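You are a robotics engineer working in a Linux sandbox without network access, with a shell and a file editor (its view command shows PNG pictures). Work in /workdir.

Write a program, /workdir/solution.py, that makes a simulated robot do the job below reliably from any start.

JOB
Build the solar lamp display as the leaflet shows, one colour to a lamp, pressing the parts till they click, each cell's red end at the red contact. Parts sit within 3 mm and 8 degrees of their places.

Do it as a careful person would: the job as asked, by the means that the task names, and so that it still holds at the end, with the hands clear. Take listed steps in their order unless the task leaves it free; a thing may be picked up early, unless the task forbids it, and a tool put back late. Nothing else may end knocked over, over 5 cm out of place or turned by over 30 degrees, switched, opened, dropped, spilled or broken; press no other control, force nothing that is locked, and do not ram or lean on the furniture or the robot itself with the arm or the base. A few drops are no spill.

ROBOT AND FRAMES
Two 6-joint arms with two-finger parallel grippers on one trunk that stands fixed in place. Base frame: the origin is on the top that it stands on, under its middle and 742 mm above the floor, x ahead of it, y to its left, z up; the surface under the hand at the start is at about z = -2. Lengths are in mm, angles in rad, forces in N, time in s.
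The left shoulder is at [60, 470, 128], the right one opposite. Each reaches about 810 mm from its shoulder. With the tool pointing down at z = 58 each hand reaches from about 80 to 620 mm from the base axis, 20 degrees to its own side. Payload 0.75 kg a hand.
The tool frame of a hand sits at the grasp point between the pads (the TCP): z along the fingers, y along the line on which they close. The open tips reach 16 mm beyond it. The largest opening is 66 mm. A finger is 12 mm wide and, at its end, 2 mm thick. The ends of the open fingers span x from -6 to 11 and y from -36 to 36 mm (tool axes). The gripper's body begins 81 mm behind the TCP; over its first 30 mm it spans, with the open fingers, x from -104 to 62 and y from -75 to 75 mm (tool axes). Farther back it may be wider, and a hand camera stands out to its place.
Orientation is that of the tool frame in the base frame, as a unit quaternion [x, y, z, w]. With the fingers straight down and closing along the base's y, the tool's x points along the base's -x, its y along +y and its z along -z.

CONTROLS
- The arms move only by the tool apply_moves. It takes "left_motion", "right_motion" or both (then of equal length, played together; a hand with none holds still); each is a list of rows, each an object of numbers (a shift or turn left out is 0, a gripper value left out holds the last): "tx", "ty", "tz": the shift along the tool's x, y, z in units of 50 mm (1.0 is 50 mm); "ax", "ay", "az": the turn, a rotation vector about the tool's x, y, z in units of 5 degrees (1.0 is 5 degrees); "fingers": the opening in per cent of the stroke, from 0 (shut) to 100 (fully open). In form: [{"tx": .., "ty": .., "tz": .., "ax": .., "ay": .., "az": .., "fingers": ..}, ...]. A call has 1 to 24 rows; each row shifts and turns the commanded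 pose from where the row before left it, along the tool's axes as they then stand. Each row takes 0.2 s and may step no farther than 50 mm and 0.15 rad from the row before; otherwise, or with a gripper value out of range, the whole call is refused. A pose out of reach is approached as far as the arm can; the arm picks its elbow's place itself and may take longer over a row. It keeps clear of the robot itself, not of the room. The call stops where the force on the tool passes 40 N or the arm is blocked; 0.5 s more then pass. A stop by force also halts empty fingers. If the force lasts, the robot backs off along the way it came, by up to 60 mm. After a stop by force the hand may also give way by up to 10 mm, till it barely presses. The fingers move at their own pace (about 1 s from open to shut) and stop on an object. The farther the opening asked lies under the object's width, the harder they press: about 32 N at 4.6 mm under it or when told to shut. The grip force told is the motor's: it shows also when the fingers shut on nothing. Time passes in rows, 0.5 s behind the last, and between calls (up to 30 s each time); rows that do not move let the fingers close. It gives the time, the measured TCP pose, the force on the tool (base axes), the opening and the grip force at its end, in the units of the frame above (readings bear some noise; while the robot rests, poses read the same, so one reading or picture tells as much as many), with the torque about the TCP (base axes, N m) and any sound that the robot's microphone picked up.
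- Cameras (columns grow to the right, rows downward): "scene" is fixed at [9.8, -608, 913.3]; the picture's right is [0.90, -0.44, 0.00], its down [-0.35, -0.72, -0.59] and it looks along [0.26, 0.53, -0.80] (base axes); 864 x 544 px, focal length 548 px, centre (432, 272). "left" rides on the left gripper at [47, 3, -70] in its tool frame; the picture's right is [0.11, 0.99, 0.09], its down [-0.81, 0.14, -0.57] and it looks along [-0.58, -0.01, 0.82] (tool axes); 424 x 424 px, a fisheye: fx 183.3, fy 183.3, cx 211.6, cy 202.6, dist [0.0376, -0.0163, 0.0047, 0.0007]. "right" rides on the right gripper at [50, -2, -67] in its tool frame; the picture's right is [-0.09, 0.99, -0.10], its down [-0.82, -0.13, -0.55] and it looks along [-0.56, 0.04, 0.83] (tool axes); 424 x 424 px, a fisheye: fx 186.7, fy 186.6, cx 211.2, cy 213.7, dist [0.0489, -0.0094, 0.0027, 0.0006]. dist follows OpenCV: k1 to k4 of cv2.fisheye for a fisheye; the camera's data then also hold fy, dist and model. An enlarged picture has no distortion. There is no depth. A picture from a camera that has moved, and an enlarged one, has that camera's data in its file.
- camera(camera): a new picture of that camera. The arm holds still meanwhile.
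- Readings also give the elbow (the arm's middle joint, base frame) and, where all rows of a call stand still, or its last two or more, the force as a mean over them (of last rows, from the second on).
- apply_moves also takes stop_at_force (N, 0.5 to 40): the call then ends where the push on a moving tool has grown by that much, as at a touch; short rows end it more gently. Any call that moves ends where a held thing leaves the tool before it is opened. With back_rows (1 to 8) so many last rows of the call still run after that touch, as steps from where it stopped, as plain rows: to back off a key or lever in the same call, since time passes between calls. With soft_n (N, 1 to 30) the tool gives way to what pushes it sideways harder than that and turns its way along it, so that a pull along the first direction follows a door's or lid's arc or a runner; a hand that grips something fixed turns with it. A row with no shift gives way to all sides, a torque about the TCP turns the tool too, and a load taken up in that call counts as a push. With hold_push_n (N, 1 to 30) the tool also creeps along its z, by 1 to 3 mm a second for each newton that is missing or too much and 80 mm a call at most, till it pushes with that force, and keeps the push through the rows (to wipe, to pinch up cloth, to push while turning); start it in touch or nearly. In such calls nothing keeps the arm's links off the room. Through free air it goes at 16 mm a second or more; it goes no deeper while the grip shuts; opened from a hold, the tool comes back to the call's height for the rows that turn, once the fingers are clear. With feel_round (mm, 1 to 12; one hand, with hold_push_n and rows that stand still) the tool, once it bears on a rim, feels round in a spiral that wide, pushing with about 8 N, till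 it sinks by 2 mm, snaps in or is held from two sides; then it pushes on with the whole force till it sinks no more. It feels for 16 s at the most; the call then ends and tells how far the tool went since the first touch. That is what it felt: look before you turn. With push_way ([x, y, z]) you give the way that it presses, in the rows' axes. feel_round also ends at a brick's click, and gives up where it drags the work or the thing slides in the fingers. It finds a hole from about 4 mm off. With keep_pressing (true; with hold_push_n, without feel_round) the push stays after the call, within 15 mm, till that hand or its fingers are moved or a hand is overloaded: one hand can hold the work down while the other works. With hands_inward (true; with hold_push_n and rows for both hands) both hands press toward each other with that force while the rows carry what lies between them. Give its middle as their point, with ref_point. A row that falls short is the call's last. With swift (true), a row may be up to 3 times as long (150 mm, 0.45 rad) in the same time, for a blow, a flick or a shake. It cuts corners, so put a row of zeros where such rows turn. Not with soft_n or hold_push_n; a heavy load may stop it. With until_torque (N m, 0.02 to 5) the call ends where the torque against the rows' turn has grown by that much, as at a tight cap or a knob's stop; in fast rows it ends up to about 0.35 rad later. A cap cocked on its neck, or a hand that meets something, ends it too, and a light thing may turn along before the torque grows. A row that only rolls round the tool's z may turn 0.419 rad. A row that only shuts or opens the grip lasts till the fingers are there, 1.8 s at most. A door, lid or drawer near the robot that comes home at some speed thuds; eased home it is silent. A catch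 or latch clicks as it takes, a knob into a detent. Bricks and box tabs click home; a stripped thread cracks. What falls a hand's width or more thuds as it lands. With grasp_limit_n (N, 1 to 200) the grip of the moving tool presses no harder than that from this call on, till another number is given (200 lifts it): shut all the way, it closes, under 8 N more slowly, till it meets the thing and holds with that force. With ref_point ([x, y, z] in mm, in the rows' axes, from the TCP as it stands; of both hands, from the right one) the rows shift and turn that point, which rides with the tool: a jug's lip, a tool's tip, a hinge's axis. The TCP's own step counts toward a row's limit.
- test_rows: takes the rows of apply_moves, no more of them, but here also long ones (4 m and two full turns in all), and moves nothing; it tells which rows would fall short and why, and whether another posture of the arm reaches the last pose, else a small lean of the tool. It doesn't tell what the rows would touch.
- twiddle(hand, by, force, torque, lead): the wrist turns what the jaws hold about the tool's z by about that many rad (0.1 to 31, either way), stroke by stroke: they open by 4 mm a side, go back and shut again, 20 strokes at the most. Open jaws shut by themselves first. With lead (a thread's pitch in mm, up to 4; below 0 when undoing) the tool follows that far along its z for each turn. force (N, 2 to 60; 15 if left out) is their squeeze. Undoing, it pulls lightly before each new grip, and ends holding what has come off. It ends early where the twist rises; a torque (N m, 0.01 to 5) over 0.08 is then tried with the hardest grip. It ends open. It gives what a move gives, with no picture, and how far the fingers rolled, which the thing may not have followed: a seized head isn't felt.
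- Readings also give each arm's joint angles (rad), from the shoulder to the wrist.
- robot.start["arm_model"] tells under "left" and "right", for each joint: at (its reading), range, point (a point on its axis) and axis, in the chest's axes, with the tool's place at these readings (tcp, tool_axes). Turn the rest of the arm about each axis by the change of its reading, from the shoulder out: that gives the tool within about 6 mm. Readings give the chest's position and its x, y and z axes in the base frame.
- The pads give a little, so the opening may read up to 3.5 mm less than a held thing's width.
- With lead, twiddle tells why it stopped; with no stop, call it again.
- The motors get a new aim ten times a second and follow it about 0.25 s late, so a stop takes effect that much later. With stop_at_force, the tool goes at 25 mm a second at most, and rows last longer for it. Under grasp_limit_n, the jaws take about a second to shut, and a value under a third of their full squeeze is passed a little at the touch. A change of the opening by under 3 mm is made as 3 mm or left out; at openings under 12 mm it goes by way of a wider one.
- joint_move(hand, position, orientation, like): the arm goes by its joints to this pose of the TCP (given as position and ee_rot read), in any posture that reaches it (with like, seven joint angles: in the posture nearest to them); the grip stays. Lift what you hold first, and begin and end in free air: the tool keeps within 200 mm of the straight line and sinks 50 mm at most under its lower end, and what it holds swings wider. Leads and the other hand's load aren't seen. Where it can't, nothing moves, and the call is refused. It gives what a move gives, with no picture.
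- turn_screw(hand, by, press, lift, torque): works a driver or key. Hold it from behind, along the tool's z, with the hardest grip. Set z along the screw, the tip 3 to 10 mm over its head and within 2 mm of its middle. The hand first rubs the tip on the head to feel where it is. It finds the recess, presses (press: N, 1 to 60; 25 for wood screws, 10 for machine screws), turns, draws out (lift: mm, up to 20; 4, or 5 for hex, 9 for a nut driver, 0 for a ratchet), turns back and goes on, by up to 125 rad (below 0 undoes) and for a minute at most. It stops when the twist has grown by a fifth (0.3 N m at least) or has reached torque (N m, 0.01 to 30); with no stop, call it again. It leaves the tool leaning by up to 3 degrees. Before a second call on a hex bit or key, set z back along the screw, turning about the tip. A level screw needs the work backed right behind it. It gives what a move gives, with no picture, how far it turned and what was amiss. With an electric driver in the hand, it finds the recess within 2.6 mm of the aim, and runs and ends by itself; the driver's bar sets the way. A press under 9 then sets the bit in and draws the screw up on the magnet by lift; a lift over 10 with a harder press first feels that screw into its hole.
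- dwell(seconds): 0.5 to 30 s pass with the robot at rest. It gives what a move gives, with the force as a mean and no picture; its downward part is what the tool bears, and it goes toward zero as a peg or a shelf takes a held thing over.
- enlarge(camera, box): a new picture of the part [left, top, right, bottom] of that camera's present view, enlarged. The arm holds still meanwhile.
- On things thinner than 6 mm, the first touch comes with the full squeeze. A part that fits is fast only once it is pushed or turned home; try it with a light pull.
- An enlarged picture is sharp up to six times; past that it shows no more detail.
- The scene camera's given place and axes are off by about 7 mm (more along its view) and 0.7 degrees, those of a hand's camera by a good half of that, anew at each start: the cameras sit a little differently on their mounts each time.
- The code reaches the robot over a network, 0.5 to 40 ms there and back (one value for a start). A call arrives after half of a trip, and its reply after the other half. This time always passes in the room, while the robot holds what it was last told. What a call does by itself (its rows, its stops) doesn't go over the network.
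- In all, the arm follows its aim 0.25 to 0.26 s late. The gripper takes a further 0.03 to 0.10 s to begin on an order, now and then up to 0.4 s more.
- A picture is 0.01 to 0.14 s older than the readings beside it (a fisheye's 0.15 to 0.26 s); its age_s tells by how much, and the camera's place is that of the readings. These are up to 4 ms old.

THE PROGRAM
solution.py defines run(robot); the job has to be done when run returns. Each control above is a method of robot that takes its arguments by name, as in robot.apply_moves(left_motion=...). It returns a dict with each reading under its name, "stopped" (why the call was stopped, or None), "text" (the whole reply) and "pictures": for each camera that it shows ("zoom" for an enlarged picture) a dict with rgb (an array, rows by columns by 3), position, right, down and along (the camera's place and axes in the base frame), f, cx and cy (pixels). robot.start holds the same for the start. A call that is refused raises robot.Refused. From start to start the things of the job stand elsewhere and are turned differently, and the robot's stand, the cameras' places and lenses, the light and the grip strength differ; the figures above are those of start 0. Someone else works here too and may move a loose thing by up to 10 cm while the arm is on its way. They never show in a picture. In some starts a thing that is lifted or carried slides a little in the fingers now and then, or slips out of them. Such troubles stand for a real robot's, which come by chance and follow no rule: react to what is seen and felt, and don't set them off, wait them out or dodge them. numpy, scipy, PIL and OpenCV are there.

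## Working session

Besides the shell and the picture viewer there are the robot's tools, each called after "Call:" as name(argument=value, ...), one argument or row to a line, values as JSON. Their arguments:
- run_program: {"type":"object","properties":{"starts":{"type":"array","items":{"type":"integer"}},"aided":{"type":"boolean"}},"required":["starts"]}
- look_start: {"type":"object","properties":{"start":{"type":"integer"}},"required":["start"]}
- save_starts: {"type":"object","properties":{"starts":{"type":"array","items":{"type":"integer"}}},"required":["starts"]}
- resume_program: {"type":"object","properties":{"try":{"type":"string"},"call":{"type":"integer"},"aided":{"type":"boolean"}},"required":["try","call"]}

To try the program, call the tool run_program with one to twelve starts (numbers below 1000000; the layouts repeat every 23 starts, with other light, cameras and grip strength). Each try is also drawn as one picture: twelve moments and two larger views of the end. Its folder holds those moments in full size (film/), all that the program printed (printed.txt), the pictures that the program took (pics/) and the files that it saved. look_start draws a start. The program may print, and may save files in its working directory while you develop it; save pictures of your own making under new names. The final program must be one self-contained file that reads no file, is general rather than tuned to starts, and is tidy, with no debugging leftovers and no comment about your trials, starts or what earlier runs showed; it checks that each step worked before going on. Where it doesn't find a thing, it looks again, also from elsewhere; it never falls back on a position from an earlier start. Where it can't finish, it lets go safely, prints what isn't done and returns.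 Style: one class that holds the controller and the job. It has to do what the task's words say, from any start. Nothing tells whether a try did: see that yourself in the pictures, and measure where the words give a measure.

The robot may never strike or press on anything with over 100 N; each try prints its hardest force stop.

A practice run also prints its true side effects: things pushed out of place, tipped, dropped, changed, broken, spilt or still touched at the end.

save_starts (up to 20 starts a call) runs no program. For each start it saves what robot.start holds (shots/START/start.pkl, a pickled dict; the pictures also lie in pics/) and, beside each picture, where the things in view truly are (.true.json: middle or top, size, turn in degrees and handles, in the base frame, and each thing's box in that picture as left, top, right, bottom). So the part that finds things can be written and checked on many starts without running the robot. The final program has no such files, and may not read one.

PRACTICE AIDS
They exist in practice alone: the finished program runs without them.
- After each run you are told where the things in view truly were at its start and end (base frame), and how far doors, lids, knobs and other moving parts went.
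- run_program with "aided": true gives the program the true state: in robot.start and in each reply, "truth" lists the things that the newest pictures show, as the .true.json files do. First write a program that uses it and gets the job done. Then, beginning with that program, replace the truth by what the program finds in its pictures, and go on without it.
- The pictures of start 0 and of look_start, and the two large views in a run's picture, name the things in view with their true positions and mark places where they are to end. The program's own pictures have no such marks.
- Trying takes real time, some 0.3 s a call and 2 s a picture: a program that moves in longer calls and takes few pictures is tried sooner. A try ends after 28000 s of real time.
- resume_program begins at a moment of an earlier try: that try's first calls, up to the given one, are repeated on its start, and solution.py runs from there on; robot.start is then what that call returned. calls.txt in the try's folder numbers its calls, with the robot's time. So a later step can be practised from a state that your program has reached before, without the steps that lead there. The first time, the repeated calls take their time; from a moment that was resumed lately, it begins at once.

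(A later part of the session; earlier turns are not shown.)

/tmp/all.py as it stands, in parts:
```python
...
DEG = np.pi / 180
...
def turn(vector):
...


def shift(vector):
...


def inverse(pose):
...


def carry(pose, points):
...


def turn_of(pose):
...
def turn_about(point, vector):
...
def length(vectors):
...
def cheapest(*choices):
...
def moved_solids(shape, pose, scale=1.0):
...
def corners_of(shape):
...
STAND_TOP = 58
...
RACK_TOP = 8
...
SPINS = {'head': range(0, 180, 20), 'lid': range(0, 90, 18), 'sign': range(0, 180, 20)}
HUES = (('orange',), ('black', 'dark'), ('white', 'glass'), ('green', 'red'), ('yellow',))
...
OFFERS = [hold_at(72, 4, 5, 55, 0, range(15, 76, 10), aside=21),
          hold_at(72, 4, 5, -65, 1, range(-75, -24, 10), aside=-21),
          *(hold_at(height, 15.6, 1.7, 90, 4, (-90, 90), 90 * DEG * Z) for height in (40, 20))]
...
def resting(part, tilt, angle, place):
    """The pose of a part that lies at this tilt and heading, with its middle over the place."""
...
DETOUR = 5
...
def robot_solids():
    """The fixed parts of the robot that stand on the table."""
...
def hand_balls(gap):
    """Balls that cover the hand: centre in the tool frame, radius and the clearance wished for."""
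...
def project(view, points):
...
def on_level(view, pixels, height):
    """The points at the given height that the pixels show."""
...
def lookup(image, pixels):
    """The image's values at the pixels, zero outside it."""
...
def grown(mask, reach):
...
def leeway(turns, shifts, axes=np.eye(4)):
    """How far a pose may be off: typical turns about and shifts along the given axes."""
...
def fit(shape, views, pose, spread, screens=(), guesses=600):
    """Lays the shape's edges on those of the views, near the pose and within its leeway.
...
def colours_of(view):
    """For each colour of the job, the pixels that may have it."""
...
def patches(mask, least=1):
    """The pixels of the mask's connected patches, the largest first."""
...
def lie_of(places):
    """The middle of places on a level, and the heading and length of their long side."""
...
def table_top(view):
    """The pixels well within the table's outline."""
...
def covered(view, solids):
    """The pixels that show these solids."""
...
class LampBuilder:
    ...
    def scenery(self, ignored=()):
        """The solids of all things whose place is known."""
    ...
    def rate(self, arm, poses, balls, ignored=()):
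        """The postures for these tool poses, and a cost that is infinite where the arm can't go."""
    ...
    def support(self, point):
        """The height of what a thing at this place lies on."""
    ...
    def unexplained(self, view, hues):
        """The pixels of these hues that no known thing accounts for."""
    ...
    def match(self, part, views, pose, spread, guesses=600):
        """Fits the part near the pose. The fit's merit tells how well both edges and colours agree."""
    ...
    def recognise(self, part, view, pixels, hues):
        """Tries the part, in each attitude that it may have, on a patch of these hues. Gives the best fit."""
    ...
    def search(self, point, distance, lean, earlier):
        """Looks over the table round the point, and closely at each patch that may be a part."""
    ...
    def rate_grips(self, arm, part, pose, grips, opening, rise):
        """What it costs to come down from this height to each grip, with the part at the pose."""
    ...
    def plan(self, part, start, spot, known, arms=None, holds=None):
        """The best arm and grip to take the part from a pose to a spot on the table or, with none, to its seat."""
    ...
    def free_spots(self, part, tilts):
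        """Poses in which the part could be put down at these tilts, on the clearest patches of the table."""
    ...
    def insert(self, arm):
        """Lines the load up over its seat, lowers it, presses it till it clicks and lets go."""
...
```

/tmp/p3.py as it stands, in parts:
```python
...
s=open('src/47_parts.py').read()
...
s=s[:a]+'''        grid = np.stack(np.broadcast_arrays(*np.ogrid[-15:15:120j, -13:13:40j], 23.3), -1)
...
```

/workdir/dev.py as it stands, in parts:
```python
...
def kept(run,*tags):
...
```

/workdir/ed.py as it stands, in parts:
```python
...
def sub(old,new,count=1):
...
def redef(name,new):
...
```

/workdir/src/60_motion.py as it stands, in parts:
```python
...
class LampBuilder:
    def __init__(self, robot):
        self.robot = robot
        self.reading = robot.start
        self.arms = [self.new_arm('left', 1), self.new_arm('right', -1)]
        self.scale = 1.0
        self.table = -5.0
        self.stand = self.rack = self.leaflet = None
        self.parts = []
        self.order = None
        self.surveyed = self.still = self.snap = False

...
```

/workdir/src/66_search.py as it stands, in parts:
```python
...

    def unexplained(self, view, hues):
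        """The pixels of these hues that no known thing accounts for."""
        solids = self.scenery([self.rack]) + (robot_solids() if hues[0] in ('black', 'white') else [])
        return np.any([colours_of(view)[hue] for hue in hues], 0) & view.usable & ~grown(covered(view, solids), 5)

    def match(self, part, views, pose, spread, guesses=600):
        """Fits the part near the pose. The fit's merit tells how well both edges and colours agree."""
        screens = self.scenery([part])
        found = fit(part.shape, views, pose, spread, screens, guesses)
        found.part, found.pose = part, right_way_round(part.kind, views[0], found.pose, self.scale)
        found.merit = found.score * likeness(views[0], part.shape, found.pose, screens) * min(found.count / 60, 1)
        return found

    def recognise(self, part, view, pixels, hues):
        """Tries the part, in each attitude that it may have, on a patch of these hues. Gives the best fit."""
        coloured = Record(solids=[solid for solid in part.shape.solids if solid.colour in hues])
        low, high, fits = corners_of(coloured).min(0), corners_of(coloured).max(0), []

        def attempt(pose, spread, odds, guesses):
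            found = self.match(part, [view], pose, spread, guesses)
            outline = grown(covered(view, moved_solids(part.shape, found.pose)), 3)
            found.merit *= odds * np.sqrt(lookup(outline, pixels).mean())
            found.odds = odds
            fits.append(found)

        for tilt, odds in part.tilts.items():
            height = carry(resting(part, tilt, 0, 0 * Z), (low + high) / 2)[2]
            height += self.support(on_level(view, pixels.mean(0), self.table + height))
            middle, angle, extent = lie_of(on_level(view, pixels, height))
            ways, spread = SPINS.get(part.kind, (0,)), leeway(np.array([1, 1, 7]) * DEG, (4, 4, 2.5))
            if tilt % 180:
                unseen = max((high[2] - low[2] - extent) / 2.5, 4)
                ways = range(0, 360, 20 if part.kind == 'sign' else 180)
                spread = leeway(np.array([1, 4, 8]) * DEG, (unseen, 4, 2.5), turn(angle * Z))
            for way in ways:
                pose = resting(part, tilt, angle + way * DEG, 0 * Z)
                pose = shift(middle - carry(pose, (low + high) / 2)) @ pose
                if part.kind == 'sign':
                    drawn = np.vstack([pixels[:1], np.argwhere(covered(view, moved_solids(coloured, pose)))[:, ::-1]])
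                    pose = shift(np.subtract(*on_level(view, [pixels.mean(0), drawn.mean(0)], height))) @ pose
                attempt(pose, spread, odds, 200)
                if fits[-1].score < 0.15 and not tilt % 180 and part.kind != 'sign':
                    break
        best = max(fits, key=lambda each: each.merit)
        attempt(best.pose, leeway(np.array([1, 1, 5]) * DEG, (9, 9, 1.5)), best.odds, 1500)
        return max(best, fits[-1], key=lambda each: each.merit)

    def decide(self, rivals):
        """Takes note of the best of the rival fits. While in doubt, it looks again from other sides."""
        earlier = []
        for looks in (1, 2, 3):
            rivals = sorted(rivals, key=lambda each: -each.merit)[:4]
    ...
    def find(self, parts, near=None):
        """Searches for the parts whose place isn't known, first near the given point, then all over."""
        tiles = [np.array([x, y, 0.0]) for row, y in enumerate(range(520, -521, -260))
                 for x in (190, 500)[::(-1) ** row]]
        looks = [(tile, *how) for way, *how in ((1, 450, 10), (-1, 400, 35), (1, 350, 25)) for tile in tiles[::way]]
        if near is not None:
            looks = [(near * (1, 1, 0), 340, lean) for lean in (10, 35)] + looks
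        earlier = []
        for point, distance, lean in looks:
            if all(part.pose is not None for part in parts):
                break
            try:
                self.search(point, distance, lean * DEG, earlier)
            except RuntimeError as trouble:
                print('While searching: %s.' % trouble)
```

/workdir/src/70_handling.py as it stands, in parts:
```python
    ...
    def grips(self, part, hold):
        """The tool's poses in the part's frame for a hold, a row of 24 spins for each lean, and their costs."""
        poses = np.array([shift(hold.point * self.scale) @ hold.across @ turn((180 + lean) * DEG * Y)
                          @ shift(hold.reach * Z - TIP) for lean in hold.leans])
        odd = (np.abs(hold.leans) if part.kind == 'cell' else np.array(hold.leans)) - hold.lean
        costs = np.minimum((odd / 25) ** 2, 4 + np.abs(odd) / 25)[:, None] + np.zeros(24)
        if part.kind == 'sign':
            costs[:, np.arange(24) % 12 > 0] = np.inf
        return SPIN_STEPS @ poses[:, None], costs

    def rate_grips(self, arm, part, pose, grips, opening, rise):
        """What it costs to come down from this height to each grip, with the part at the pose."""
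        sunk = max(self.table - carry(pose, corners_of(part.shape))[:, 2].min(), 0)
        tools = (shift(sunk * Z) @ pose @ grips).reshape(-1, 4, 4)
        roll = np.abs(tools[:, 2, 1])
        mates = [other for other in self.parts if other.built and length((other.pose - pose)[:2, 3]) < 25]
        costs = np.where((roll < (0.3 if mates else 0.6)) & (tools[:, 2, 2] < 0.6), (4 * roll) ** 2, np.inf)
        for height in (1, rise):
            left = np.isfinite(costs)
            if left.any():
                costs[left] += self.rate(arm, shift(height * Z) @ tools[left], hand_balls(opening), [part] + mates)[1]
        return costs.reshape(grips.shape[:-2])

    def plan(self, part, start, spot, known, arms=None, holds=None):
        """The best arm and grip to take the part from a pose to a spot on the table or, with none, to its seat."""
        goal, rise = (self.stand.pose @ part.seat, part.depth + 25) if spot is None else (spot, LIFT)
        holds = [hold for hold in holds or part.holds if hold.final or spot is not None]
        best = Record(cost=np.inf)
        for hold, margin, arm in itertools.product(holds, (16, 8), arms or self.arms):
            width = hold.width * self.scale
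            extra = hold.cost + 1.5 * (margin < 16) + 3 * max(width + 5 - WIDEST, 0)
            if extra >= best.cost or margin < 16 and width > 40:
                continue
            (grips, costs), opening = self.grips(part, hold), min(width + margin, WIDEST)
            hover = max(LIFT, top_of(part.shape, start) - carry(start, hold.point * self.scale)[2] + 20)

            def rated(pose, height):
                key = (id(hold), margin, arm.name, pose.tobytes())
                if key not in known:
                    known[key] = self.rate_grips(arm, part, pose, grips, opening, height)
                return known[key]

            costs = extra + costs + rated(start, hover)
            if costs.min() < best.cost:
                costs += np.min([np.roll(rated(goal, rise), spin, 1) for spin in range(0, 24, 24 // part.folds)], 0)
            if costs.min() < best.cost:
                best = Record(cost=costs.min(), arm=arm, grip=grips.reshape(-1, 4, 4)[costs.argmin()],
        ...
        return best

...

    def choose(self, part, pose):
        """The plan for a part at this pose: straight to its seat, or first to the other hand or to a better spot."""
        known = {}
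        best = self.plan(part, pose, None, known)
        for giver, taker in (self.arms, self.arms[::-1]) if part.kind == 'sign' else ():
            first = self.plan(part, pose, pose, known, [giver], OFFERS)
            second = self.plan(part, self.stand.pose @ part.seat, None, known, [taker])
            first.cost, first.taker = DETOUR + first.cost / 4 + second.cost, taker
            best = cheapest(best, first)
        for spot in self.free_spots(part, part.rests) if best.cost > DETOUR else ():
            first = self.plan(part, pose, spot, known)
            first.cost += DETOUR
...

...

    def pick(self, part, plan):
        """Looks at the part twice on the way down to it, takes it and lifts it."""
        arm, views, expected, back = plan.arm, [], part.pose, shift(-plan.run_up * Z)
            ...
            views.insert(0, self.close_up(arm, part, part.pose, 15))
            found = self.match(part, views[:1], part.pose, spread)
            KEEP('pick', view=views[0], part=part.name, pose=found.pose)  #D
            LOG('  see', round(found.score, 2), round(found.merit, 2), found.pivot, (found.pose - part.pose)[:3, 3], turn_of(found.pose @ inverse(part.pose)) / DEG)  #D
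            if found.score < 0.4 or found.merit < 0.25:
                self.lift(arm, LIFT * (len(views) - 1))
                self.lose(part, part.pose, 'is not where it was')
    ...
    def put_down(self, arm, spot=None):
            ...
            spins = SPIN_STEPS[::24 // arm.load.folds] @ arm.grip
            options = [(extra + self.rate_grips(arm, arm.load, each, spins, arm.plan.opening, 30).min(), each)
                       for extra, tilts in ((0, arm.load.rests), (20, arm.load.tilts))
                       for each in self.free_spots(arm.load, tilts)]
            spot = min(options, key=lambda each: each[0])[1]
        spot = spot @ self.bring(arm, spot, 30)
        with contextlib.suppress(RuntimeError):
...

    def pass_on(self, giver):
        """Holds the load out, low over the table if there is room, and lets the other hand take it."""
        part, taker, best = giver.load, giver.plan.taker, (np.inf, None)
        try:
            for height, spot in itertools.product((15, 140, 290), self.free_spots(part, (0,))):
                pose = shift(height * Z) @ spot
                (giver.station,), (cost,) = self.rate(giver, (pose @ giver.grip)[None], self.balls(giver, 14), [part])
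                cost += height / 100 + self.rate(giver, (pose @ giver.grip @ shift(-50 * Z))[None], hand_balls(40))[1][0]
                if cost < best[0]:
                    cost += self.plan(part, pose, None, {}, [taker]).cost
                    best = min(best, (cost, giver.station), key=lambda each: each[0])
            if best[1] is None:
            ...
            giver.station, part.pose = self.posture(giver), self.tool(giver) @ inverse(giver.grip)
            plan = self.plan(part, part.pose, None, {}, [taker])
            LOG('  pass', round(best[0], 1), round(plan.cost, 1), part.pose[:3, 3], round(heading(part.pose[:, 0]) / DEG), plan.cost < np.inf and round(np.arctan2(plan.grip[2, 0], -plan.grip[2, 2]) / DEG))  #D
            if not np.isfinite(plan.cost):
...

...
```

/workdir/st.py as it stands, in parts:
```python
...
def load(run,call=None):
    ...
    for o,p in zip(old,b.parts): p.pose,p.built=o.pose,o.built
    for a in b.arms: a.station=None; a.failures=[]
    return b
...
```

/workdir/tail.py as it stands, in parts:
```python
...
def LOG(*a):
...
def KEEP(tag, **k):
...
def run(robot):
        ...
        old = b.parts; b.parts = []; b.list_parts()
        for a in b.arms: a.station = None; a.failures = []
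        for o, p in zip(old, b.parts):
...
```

View /workdir/v/vw.png

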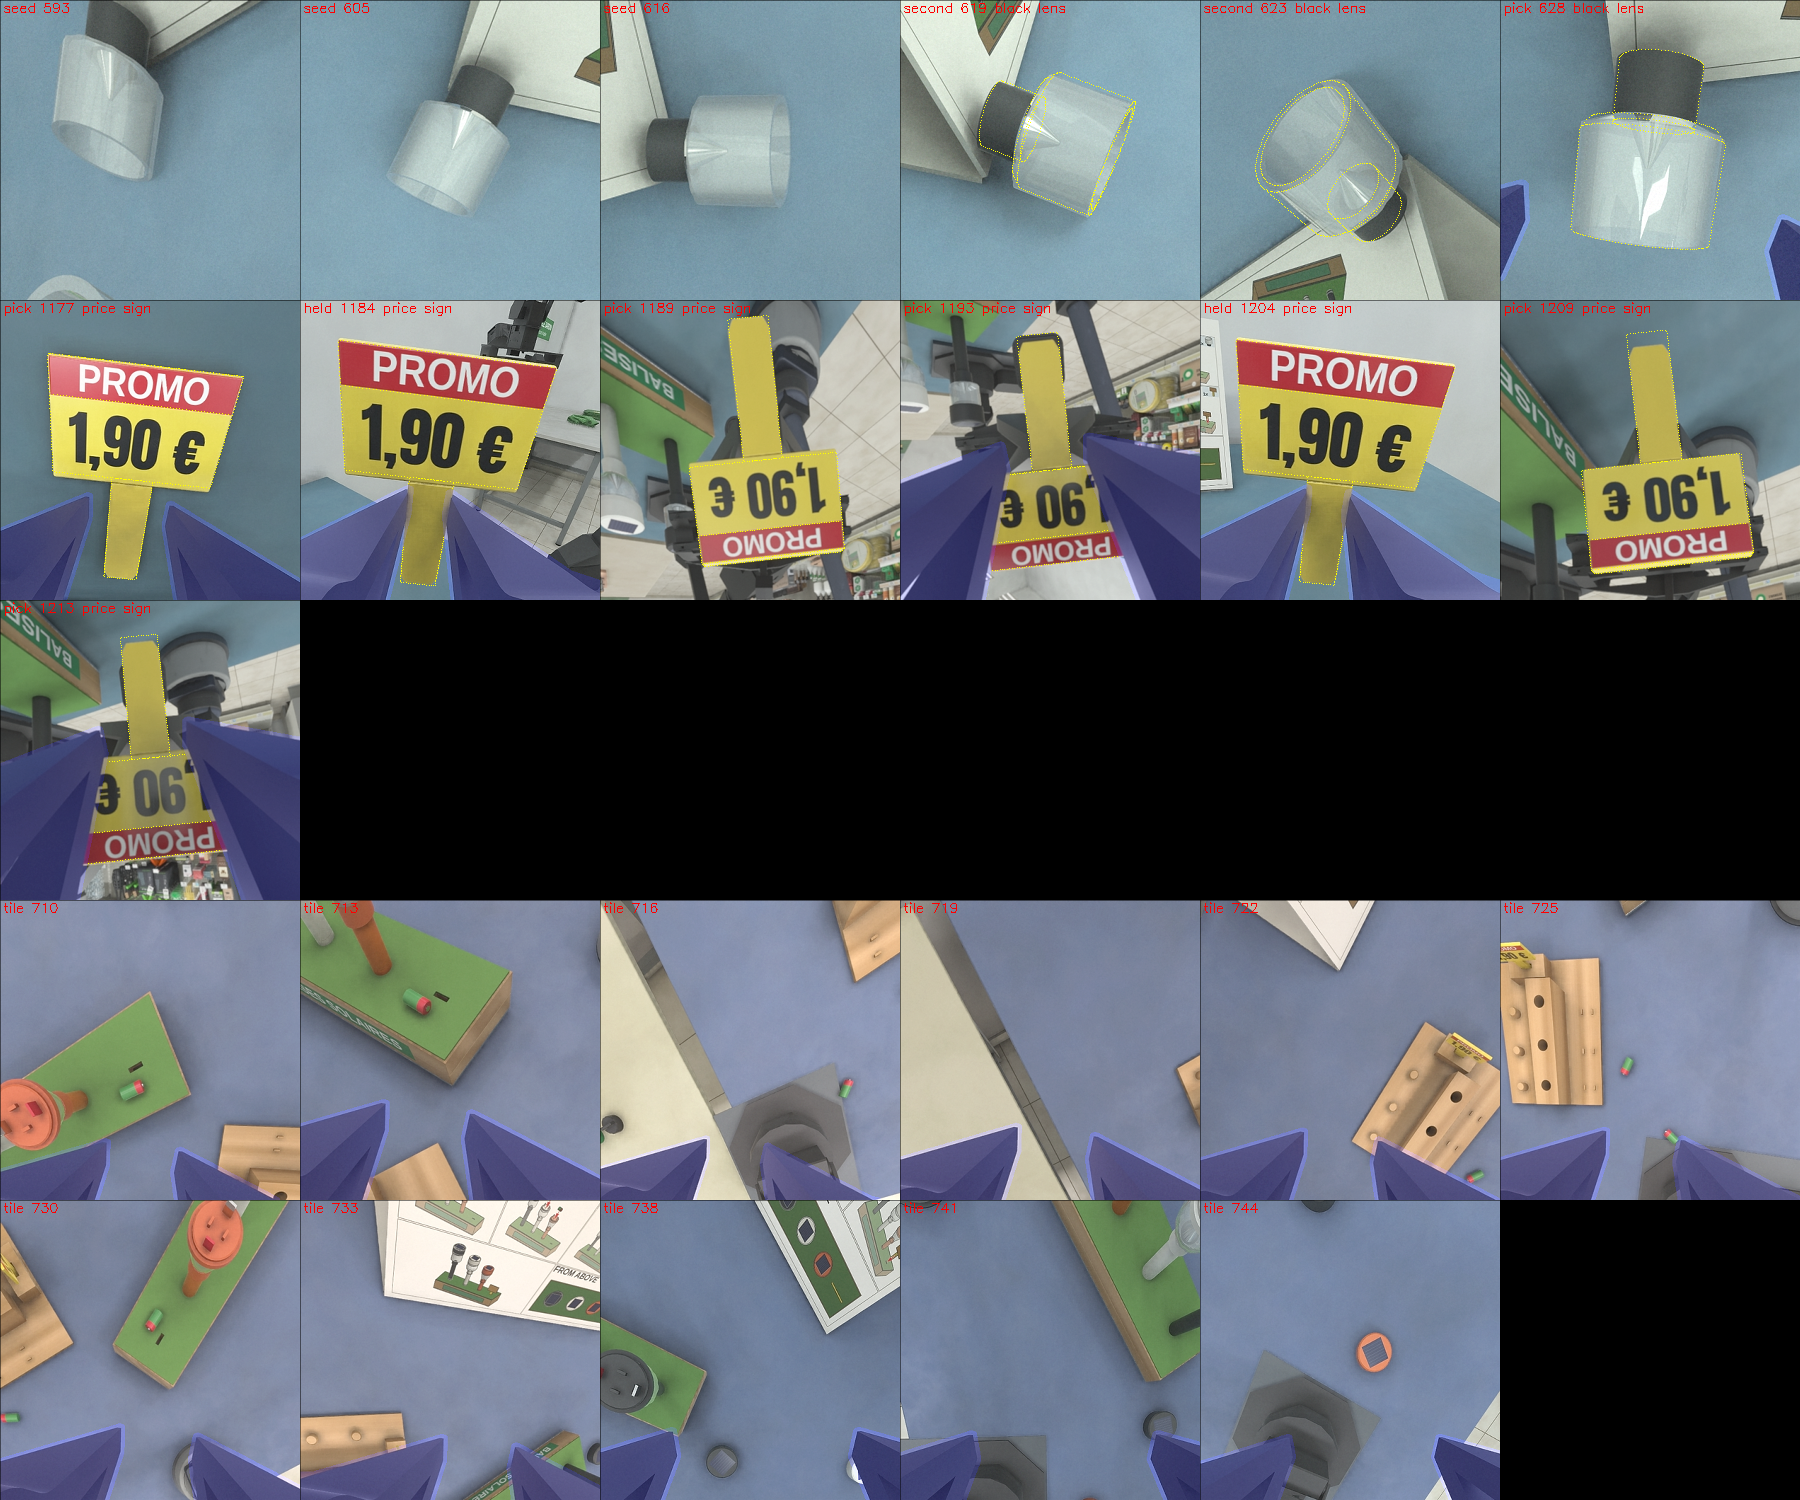

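```bash
cd /workdir && export OPENBLAS_NUM_THREADS=1; grep -h -B1 "not where it was" runs/02[2-5]*/log.txt runs/031*/log.txt | grep " see " | awk '{printf "%s/%s ",$4,$5}'; echo; grep -h " see " runs/02[45]*/log.txt runs/031*/log.txt | awk '$5<0.42{printf "%s/%s ",$4,$5}'; python - <<'E'
from ed import *
redef('unexplained','''    def unexplained(self, view, hues):
        """The pixels of these hues that no known thing accounts for. A thorough search includes the stand's top."""
        solids = self.scenery([self.rack, self.stand]) + (robot_solids() if hues[0] in ('black', 'white') else [])
        body, top = (covered(view, [solid]) for solid in moved_solids(self.stand.shape, self.stand.pose))
        beside = ~grown(body | top, 5)
        masks = [colours_of(view)[hue] & (beside | top & (self.thorough and hue != 'green')) for hue in hues]
        return np.any(masks, 0) & view.usable & ~grown(covered(view, solids), 5)
''')
sub("self.surveyed = self.still = self.snap = False","self.surveyed = self.thorough = self.still = self.snap = False")
sub("""                break
            try:
                self.search(""","""                break
            self.thorough = self.surveyed or len(earlier) >= len(tiles)
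            try:
                self.search(""")
redef('recognise','''    def recognise(self, part, view, pixels, hues):
        """Tries the part, in each attitude that it may have, on a patch of these hues. Gives the best fit."""
        coloured = Record(solids=[solid for solid in part.shape.solids if solid.colour in hues])
        low, high, fits = corners_of(coloured).min(0), corners_of(coloured).max(0), []

        def attempt(pose, spread, odds, guesses):
            found = self.match(part, [view], pose, spread, guesses)
            outline = grown(covered(view, moved_solids(part.shape, found.pose)), 3)
            found.merit *= odds * np.sqrt(lookup(outline, pixels).mean())
            found.odds = odds
            fits.append(found)

        def attempt_headings(tilt, height):
            middle, angle, extent = lie_of(on_level(view, pixels, height))
            ways, turns, unseen = SPINS.get(part.kind, (0,)), (1, 1, 7), 4
            if tilt % 180:
                ways = range(0, 360, 30 if self.thorough or part.kind == 'sign' else 180)
                turns, unseen = (1, 4, 8), max((high[2] - low[2] - extent) / 2, 4)
            for way in angle + np.array(ways) * DEG:
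                pose = resting(part, tilt, way, 0 * Z)
                pose = shift(middle - carry(pose, (low + high) / 2)) @ pose
                if part.kind == 'sign':
                    drawn = np.vstack([pixels[:1], np.argwhere(covered(view, moved_solids(coloured, pose)))[:, ::-1]])
                    pose = shift(np.subtract(*on_level(view, [pixels.mean(0), drawn.mean(0)], height))) @ pose
                attempt(pose, leeway(np.array(turns) * DEG, (unseen, 4, 2.5), turn(way * Z)), part.tilts[tilt], 200)
                if fits[-1].score < 0.15 and not tilt % 180 and part.kind != 'sign':
                    break

        for tilt in part.tilts:
            rise = carry(resting(part, tilt, 0, 0 * Z), (low + high) / 2)[2]
            places = np.vstack([on_level(view, pixels[::len(pixels) // 7], self.table + above + rise)
                                for above in (RACK_TOP, STAND_TOP * self.thorough)])
            for floor in {self.support(place) for place in places}:
                attempt_headings(tilt, floor + rise)
        best = max(fits, key=lambda each: each.merit)
        attempt(best.pose, leeway(np.array([1, 1, 5]) * DEG, (9, 9, 1.5)), best.odds, 1500)
        return max(best, fits[-1], key=lambda each: each.merit)
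''')
sub('''    def pick(self, part, plan):
''','''    def identify(self, part, view, spread):
        """Fits the part near its pose, a tube also end for end. Gives None if the view shows something else."""
        found = self.match(part, [view], part.pose, spread)
        if part.kind == 'tube':
            flip = turn_about(part.shape.solids[0].corners.mean(0), np.pi * X)
            flipped = self.match(part, [view], found.pose @ flip, spread)
            LOG('  flipped', round(flipped.merit, 2), round(found.merit, 2))  #D
            found = flipped if flipped.merit > found.merit + 0.08 else found
        KEEP('pick', view=view, part=part.name, pose=found.pose)  #D
        LOG('  see', round(found.score, 2), round(found.merit, 2), found.pivot, (found.pose - part.pose)[:3, 3], turn_of(found.pose @ inverse(part.pose)) / DEG)  #D
        for other in self.parts:
            if other.kind == part.kind != 'cell' and other is not part and not other.built:
                fellow = self.match(other, [view], found.pose, spread, 200, [part])
                if fellow.merit > found.merit - 0.1: LOG('  WRONG?', other.name, round(fellow.merit, 2), round(found.merit, 2))  #D
                if fellow.merit > max(found.merit + 0.15, 0.45):
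                    other.pose = fellow.pose
                    return None
        return found if found.score > 0.33 and found.merit > 0.19 else None

    def pick(self, part, plan):
''')
sub("""            found = self.match(part, views[:1], part.pose, spread)
            KEEP('pick', view=views[0], part=part.name, pose=found.pose)  #D
            LOG('  see', round(found.score, 2), round(found.merit, 2), found.pivot, (found.pose - part.pose)[:3, 3], turn_of(found.pose @ inverse(part.pose)) / DEG)  #D
            if found.score < 0.4 or found.merit < 0.25:
""","""            found = self.identify(part, views[0], spread)
            if found is None:
""")
sub("""    def match(self, part, views, pose, spread, guesses=600):""","""    def match(self, part, views, pose, spread, guesses=600, ignored=()):""")
sub("""        screens = self.scenery([part])
        found = fit(""","""        screens = self.scenery([part, *ignored])
        found = fit(""")
sub("""        for height in (1, rise):
            left = np.isfinite(costs)
            if left.any():
                costs[left] += self.rate(arm, shift(height * Z) @ tools[left], hand_balls(opening), [part] + mates)[1]
""","""        beside_other_hand = any(other.station is not None and other is not arm for other in self.arms)
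        for height, gap in [(1, opening), (rise, opening)] + [(1, 0)] * beside_other_hand:
            left = np.isfinite(costs)
            if left.any():
                costs[left] += self.rate(arm, shift(height * Z) @ tools[left], hand_balls(gap), [part] + mates)[1]
""")
sub('''    def choose(self, part, pose):
''','''    def offer(self, part, pose, known, giver):
        """The plan by which one hand takes the sign so as to pass it on to the other."""
        taker = self.arms[giver is self.arms[0]]
        first = self.plan(part, pose, pose, known, [giver], OFFERS)
        second = self.plan(part, self.stand.pose @ part.seat, None, known, [taker])
        first.cost, first.taker = DETOUR + first.cost / 4 + min(second.cost, 4 * DETOUR), taker
        return first

    def choose(self, part, pose):
''')
sub("""        for giver, taker in (self.arms, self.arms[::-1]) if part.kind == 'sign' else ():
            first = self.plan(part, pose, pose, known, [giver], OFFERS)
            second = self.plan(part, self.stand.pose @ part.seat, None, known, [taker])
            first.cost, first.taker = DETOUR + first.cost / 4 + second.cost, taker
            best = cheapest(best, first)
""","""        if part.kind == 'sign':
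            best = cheapest(best, *(self.offer(part, pose, known, giver) for giver in self.arms))
""")
sub("""        part, taker, best = giver.load, giver.plan.taker, (np.inf, None)
        try:
""","""        part, taker, best = giver.load, giver.plan.taker, (np.inf, None)

        def takeover(pose):
            direct = self.plan(part, pose, None, {}, [taker])
            return direct if direct.cost < 3 * DETOUR else cheapest(direct, self.offer(part, pose, {}, taker))

        try:
""")
sub("""                    cost += self.plan(part, pose, None, {}, [taker]).cost
""","""                    plan = takeover(pose)
                    cost += plan.cost + 2 * DETOUR * bool(plan.taker)
""")
sub("""            plan = self.plan(part, part.pose, None, {}, [taker])
""","""            plan = takeover(part.pose)
""")
sub("""        best = Record(cost=np.inf)
        for hold, margin""","""        best = Record(cost=np.inf, taker=None)
        for hold, margin""")
sub("""            options = [(extra + self.rate_grips(arm, arm.load, each, spins, arm.plan.opening, 30).min(), each)
                       for extra, tilts in ((0, arm.load.rests), (20, arm.load.tilts))
                       for each in self.free_spots(arm.load, tilts)]
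            spot = min(options, key=lambda each: each[0])[1]
""","""            for tilts, drop in ((arm.load.rests, 0), (arm.load.tilts, 0), (arm.load.tilts, 8), (arm.load.tilts, 25)):
                spots = shift(drop * Z) @ self.free_spots(arm.load, tilts)
                costs = [self.rate_grips(arm, arm.load, each, spins, arm.plan.opening, 30).min() for each in spots]
                spot = spots[np.argmin(costs)]
                if np.isfinite(min(costs)):
                    break
""")
E
sed -i "s/for a in b.arms: a.station = None; a.failures = \[\]/b.thorough = True\n        for a in b.arms: a.station = None; a.failures = []/" tail.py; sed -i "s/    for a in b.arms: a.station=None; a.failures=\[\]/    b.thorough=False\n    for a in b.arms: a.station=None; a.failures=[]/" st.py
cat > /tmp/m9.py <<'E'
import sys; sys.path.insert(0,'/workdir')
from st import *
run='031_start23'; b=load(run,[k.call for k in kept(run,'state')][-1]); b.thorough=True; p=[p for p in b.parts if p.name=='black lens'][0]; p.pose=None
for k in kept(run,'seed'):
    if 586<k.call<650:
        v=k.view; centre=project(v,k.place); near=[px for px in patches(b.unexplained(v,k.hues),300) if length(px-centre).min()<50]
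        if near and any(s.colour in k.hues for s in p.shape.solids): t=time.time(); f=b.recognise(p,v,near[0],k.hues); print(k.call,k.hues,'%.2f %.2f'%(f.score,f.merit),f.pivot,'%.1fs'%(time.time()-t))
run='031_start24'; b=load(run,[k.call for k in kept(run,'state')][-1]); b.thorough=True; p=[p for p in b.parts if p.name=='orange cell'][0]
for k in kept(run,'tile'):
    if k.call in(710,713,730):
        print(k.call,[(h[0],[len(x) for x in patches(b.unexplained(k.view,h)&table_top(k.view),70)]) for h in HUES])
        for px in patches(b.unexplained(k.view,HUES[3]),70): f=b.recognise(p,k.view,px,HUES[3]); print('%.2f %.2f'%(f.score,f.merit),f.pivot)
run='031_start25'; b=load(run); p=[p for p in b.parts if p.name=='orange tube'][0]; c=p.pose[:3,3]; p.pose=None
for k in kept(run,'seed'):
    if k.call==102 and k.hues==HUES[0] and length(k.place-c)<60:
        v=k.view; centre=project(v,k.place); near=[px for px in patches(b.unexplained(v,k.hues),300) if length(px-centre).min()<50]; f=b.recognise(p,v,near[0],k.hues); print(k.call,k.hues,'%.2f %.2f'%(f.score,f.merit),f.pivot)
for k in kept(run,'pick'):
    if k.call in(331,336): p.pose=k.pose; b.identify(p,k.view,leeway(2*DEG,3))
E
echo; python /tmp/m9.py
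```

```text
0.04/0.0 0.65/0.22 0.64/0.21 0.61/0.18 0.0/0.0 0.05/0.01 0.2/0.01 0.07/0.03 0.37/0.21 0.39/0.36 
0.6/0.37 0.63/0.37 0.61/0.34 0.71/0.38 0.65/0.4 0.0/0.0 0.05/0.01 0.72/0.4 0.73/0.37 0.72/0.38 0.69/0.34 0.73/0.35 0.6/0.33 0.84/0.27 0.84/0.28 0.69/0.37 0.68/0.37 0.73/0.36 0.62/0.39 0.63/0.41 0.59/0.38 0.79/0.39 0.72/0.34 0.2/0.01 0.07/0.03 0.67/0.39 0.68/0.4 0.7/0.4 0.43/0.41 0.56/0.38 0.37/0.21 0.71/0.39 0.72/0.38 0.44/0.39 0.4/0.36 0.43/0.4 0.43/0.37 0.44/0.4 0.39/0.36 0.6/0.32 0.62/0.41 0.56/0.39 0.57/0.4 0.56/0.26 0.55/0.37 0.46/0.33 
593 ('white', 'glass') 0.47 0.30 [528.9  171.73  23.15] 0.7s
605 ('white', 'glass') 0.45 0.26 [525.02 170.37  25.54] 0.7s
616 ('white', 'glass') 0.43 0.27 [522.6  171.81  24.2 ] 0.7s
634 ('white', 'glass') 0.50 0.30 [524.48 170.21  25.96] 0.6s
634 ('black', 'dark') 0.49 0.27 [524.27 170.06  26.23] 0.7s
638 ('white', 'glass') 0.50 0.32 [524.73 171.33  24.31] 0.7s
649 ('white', 'glass') 0.48 0.30 [523.75 171.17  23.69] 0.7s
710 [('orange', []), ('black', []), ('white', []), ('green', [171]), ('yellow', [])]
0.75 0.58 [245.41  -5.62  57.56]
713 [('orange', []), ('black', []), ('white', []), ('green', [294]), ('yellow', [])]
0.72 0.57 [244.9   -4.51  60.26]
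730 [('orange', []), ('black', []), ('white', []), ('green', [115]), ('yellow', [])]
0.59 0.43 [244.23  -7.57  58.7 ]
102 ('orange',) 0.60 0.32 [243.87 234.52   6.52]
  flipped 0.78 0.51
  see 0.78 0.78 [262.06 242.19  17.33] [-46.37 -26.88  -0.88] [   2.24    2.03 -179.92]
  flipped 0.74 0.49
  see 0.75 0.74 [262.11 242.11  17.19] [-46.36 -26.91  -0.82] [   2.2     1.67 -179.91]
```

```bash
cd /workdir && ls && wc -l src/*.py && cat mk.sh && cat tail.py && cat x8.py
```

```text
__pycache__
a1.py
a2.py
a3.py
a4.py
a5.py
a6.py
c1.py
cal.pkl
dev.py
e1.py
e2.py
e3.py
e4.py
e5.py
ed.py
f1.py
fake.py
geo.py
i1.py
i2.py
ko.py
lg.sh
lib0.py
mk.sh
mont.py
near.py
pics
rect.py
res.py
runs
shots
show.py
sm.py
solution.py
src
st.py
start0
tail.py
tune.py
v
vw.py
x1.py
x2.py
x3.py
x4.py
x5.py
x6.py
x7.py
x8.py
    84 src/10_geometry.py
   148 src/20_shapes.py
   139 src/30_catalogue.py
   181 src/35_arm.py
   213 src/40_vision.py
    70 src/45_colours.py
    46 src/47_parts.py
   202 src/60_motion.py
    69 src/62_looking.py
   123 src/64_survey.py
   138 src/66_search.py
   497 src/70_handling.py
  1910 total
#!/bin/bash
# mk.sh [experiment.py]  -> development solution.py
cd /workdir; cat src/*.py $1 tail.py > solution.py; python -m py_compile solution.py


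import pickle, time, traceback, os
np.set_printoptions(precision=1, suppress=True, linewidth=170, legacy='1.25')
_log = open('log.txt', 'w'); _keep = open('keep.pkl', 'wb'); _B = []
def LOG(*a):
    print('%6.1f #%d' % (_B[0].reading['t'], _B[0].calls) if _B else '', *a, file=_log, flush=True)
def _slim(v):
    if isinstance(v, Record) and hasattr(v, 'rgb'):
        return Record(**{**vars(v), 'edges': None, 'colours': None, 'fingers': None})
    if isinstance(v, list): return [_slim(x) for x in v]
    return v
def KEEP(tag, **k):
    pickle.dump((tag, _B[0].calls, {n: _slim(v) for n, v in k.items()}), _keep); _keep.flush()
def STATE(b, note):
    LOG('STATE', note); KEEP('state', note=note, state={k: v for k, v in vars(b).items() if k not in ('robot', 'reading') and not callable(v)})
def TRUE(b, part):
    name = {'cell': 'rechargeable cell', 'sign': 'price sign'}.get(part.kind, '%s lamp %s' % (part.colour, part.kind))
    T = getattr(b, 'truth', []); S = [t for t in T if 'stand' in t['name']]
    if S: b.true_stand = S[0]
    if not hasattr(b, 'true_stand'): return
    S = b.true_stand; W = shift([*S['centre'][:2], S['foot_top_z'][0]]) @ turn(S['yaw'] * DEG * Z); k = S['size'][0] / 360 / b.scale
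    R = [(carry(inverse(W), t['centre']) - k * carry(part.seat, middle_of(part.shape)), round(wrap(t['yaw'] - S['yaw'], 360)), t['tilt']) for t in T if t['name'] == name]
    if R and (part.kind != 'cell' or min(length(r[0]) for r in R) < 60): LOG('  TRUE', part.name, *min(R, key=lambda r: length(r[0])))
_ask = LampBuilder.ask
def _counted(self, control, **k):
    self.calls += 1
    r = _ask(self, control, **k)
    extra = [l for l in r['text'].split('\n') if l.strip() and not l.startswith(('left_', 'right_', 'chest', 't:', 'truth', 'heard: snap', 'stops so far', 'left joints', 'right joints'))]
    if extra and control not in ('enlarge', 'camera'): LOG('   says:', ' | '.join(extra)[:300])
    if 'truth' in r and r['truth']:
        self.truth = r['truth']; seen = vars(self).setdefault('seen', {}); busy = [p for p in self.parts if not p.built][:1]
        for t in self.truth:
            if 'stand' in t['name']: self.true_stand = t
            n = t['name'].replace(' lamp ', ' ')
            if 'cell' in n: continue
            if n in seen and length(np.subtract(t['centre'], seen[n]['centre'])) > 1.9 and not (busy and busy[0].name == n and (busy[0].pose is None or busy[0].snapped)): LOG('   MOVED', n, seen[n]['centre'], t['centre'], t['tilt']); seen[n] = t
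            if n not in seen or (busy and busy[0].name == n): seen[n] = t
    return r
LampBuilder.ask = _counted; LampBuilder.calls = 0
def run(robot):
    if 'RESUME' in globals():
        import base64, zlib
        b = LampBuilder.__new__(LampBuilder); vars(b).update(pickle.loads(zlib.decompress(base64.b64decode(RESUME)))); b.robot = robot; b.reading = robot.start; b.resumed = True
        old = b.parts; b.parts = []; b.list_parts()
        b.thorough = True
        for a in b.arms: a.station = None; a.failures = []
        for o, p in zip(old, b.parts):
            for key in ('pose', 'built'): setattr(p, key, getattr(o, key))
            for a in b.arms:
                if a.load is o: a.load = p
        b.stand.shape = moved(stand_shape(), np.eye(4), b.scale)
        if b.rack: b.rack.shape = moved(rack_shape(), np.eye(4), b.scale)
        b.leaflet.shape = moved(leaflet_shape(), np.eye(4), b.leaflet.size)
    else: b = LampBuilder(robot); b.resumed = False
    _B[:] = [b]; t0 = time.time(); c0 = time.process_time()
    try: exp(b) if 'exp' in globals() else b.work()
    except BaseException: LOG(traceback.format_exc()); raise
    finally: LOG('real', round(time.time() - t0), 'cpu', round(time.process_time() - c0))


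def exp(b):
    rng = np.random.default_rng(int(abs(b.reading['left_position'][0]) * 10)); done = set(); travel = b.travel
    def dropping(arm, goal):
        if arm.load and arm.load.name not in done:
            done.add(arm.load.name)
            if rng.random() < 0.5 or arm.load.kind == 'sign':
                for other in b.arms:
                    if other is not arm and not other.load: b.park(other)
                P = b.route(arm, goal); n = int(rng.random() ** 2 * len(P)); arm.parked = False
                if n > 1: b.glide(arm, P[:n])
                LOG('DROP', arm.load.name, b.tool(arm)[:3, 3]); b.grip(arm, min(b.gap(arm) + 14, 66)); b.grip(arm, 0)
                raise RuntimeError('dropped on purpose')
        travel(arm, goal)
    b.travel = dropping
    b.work()
```

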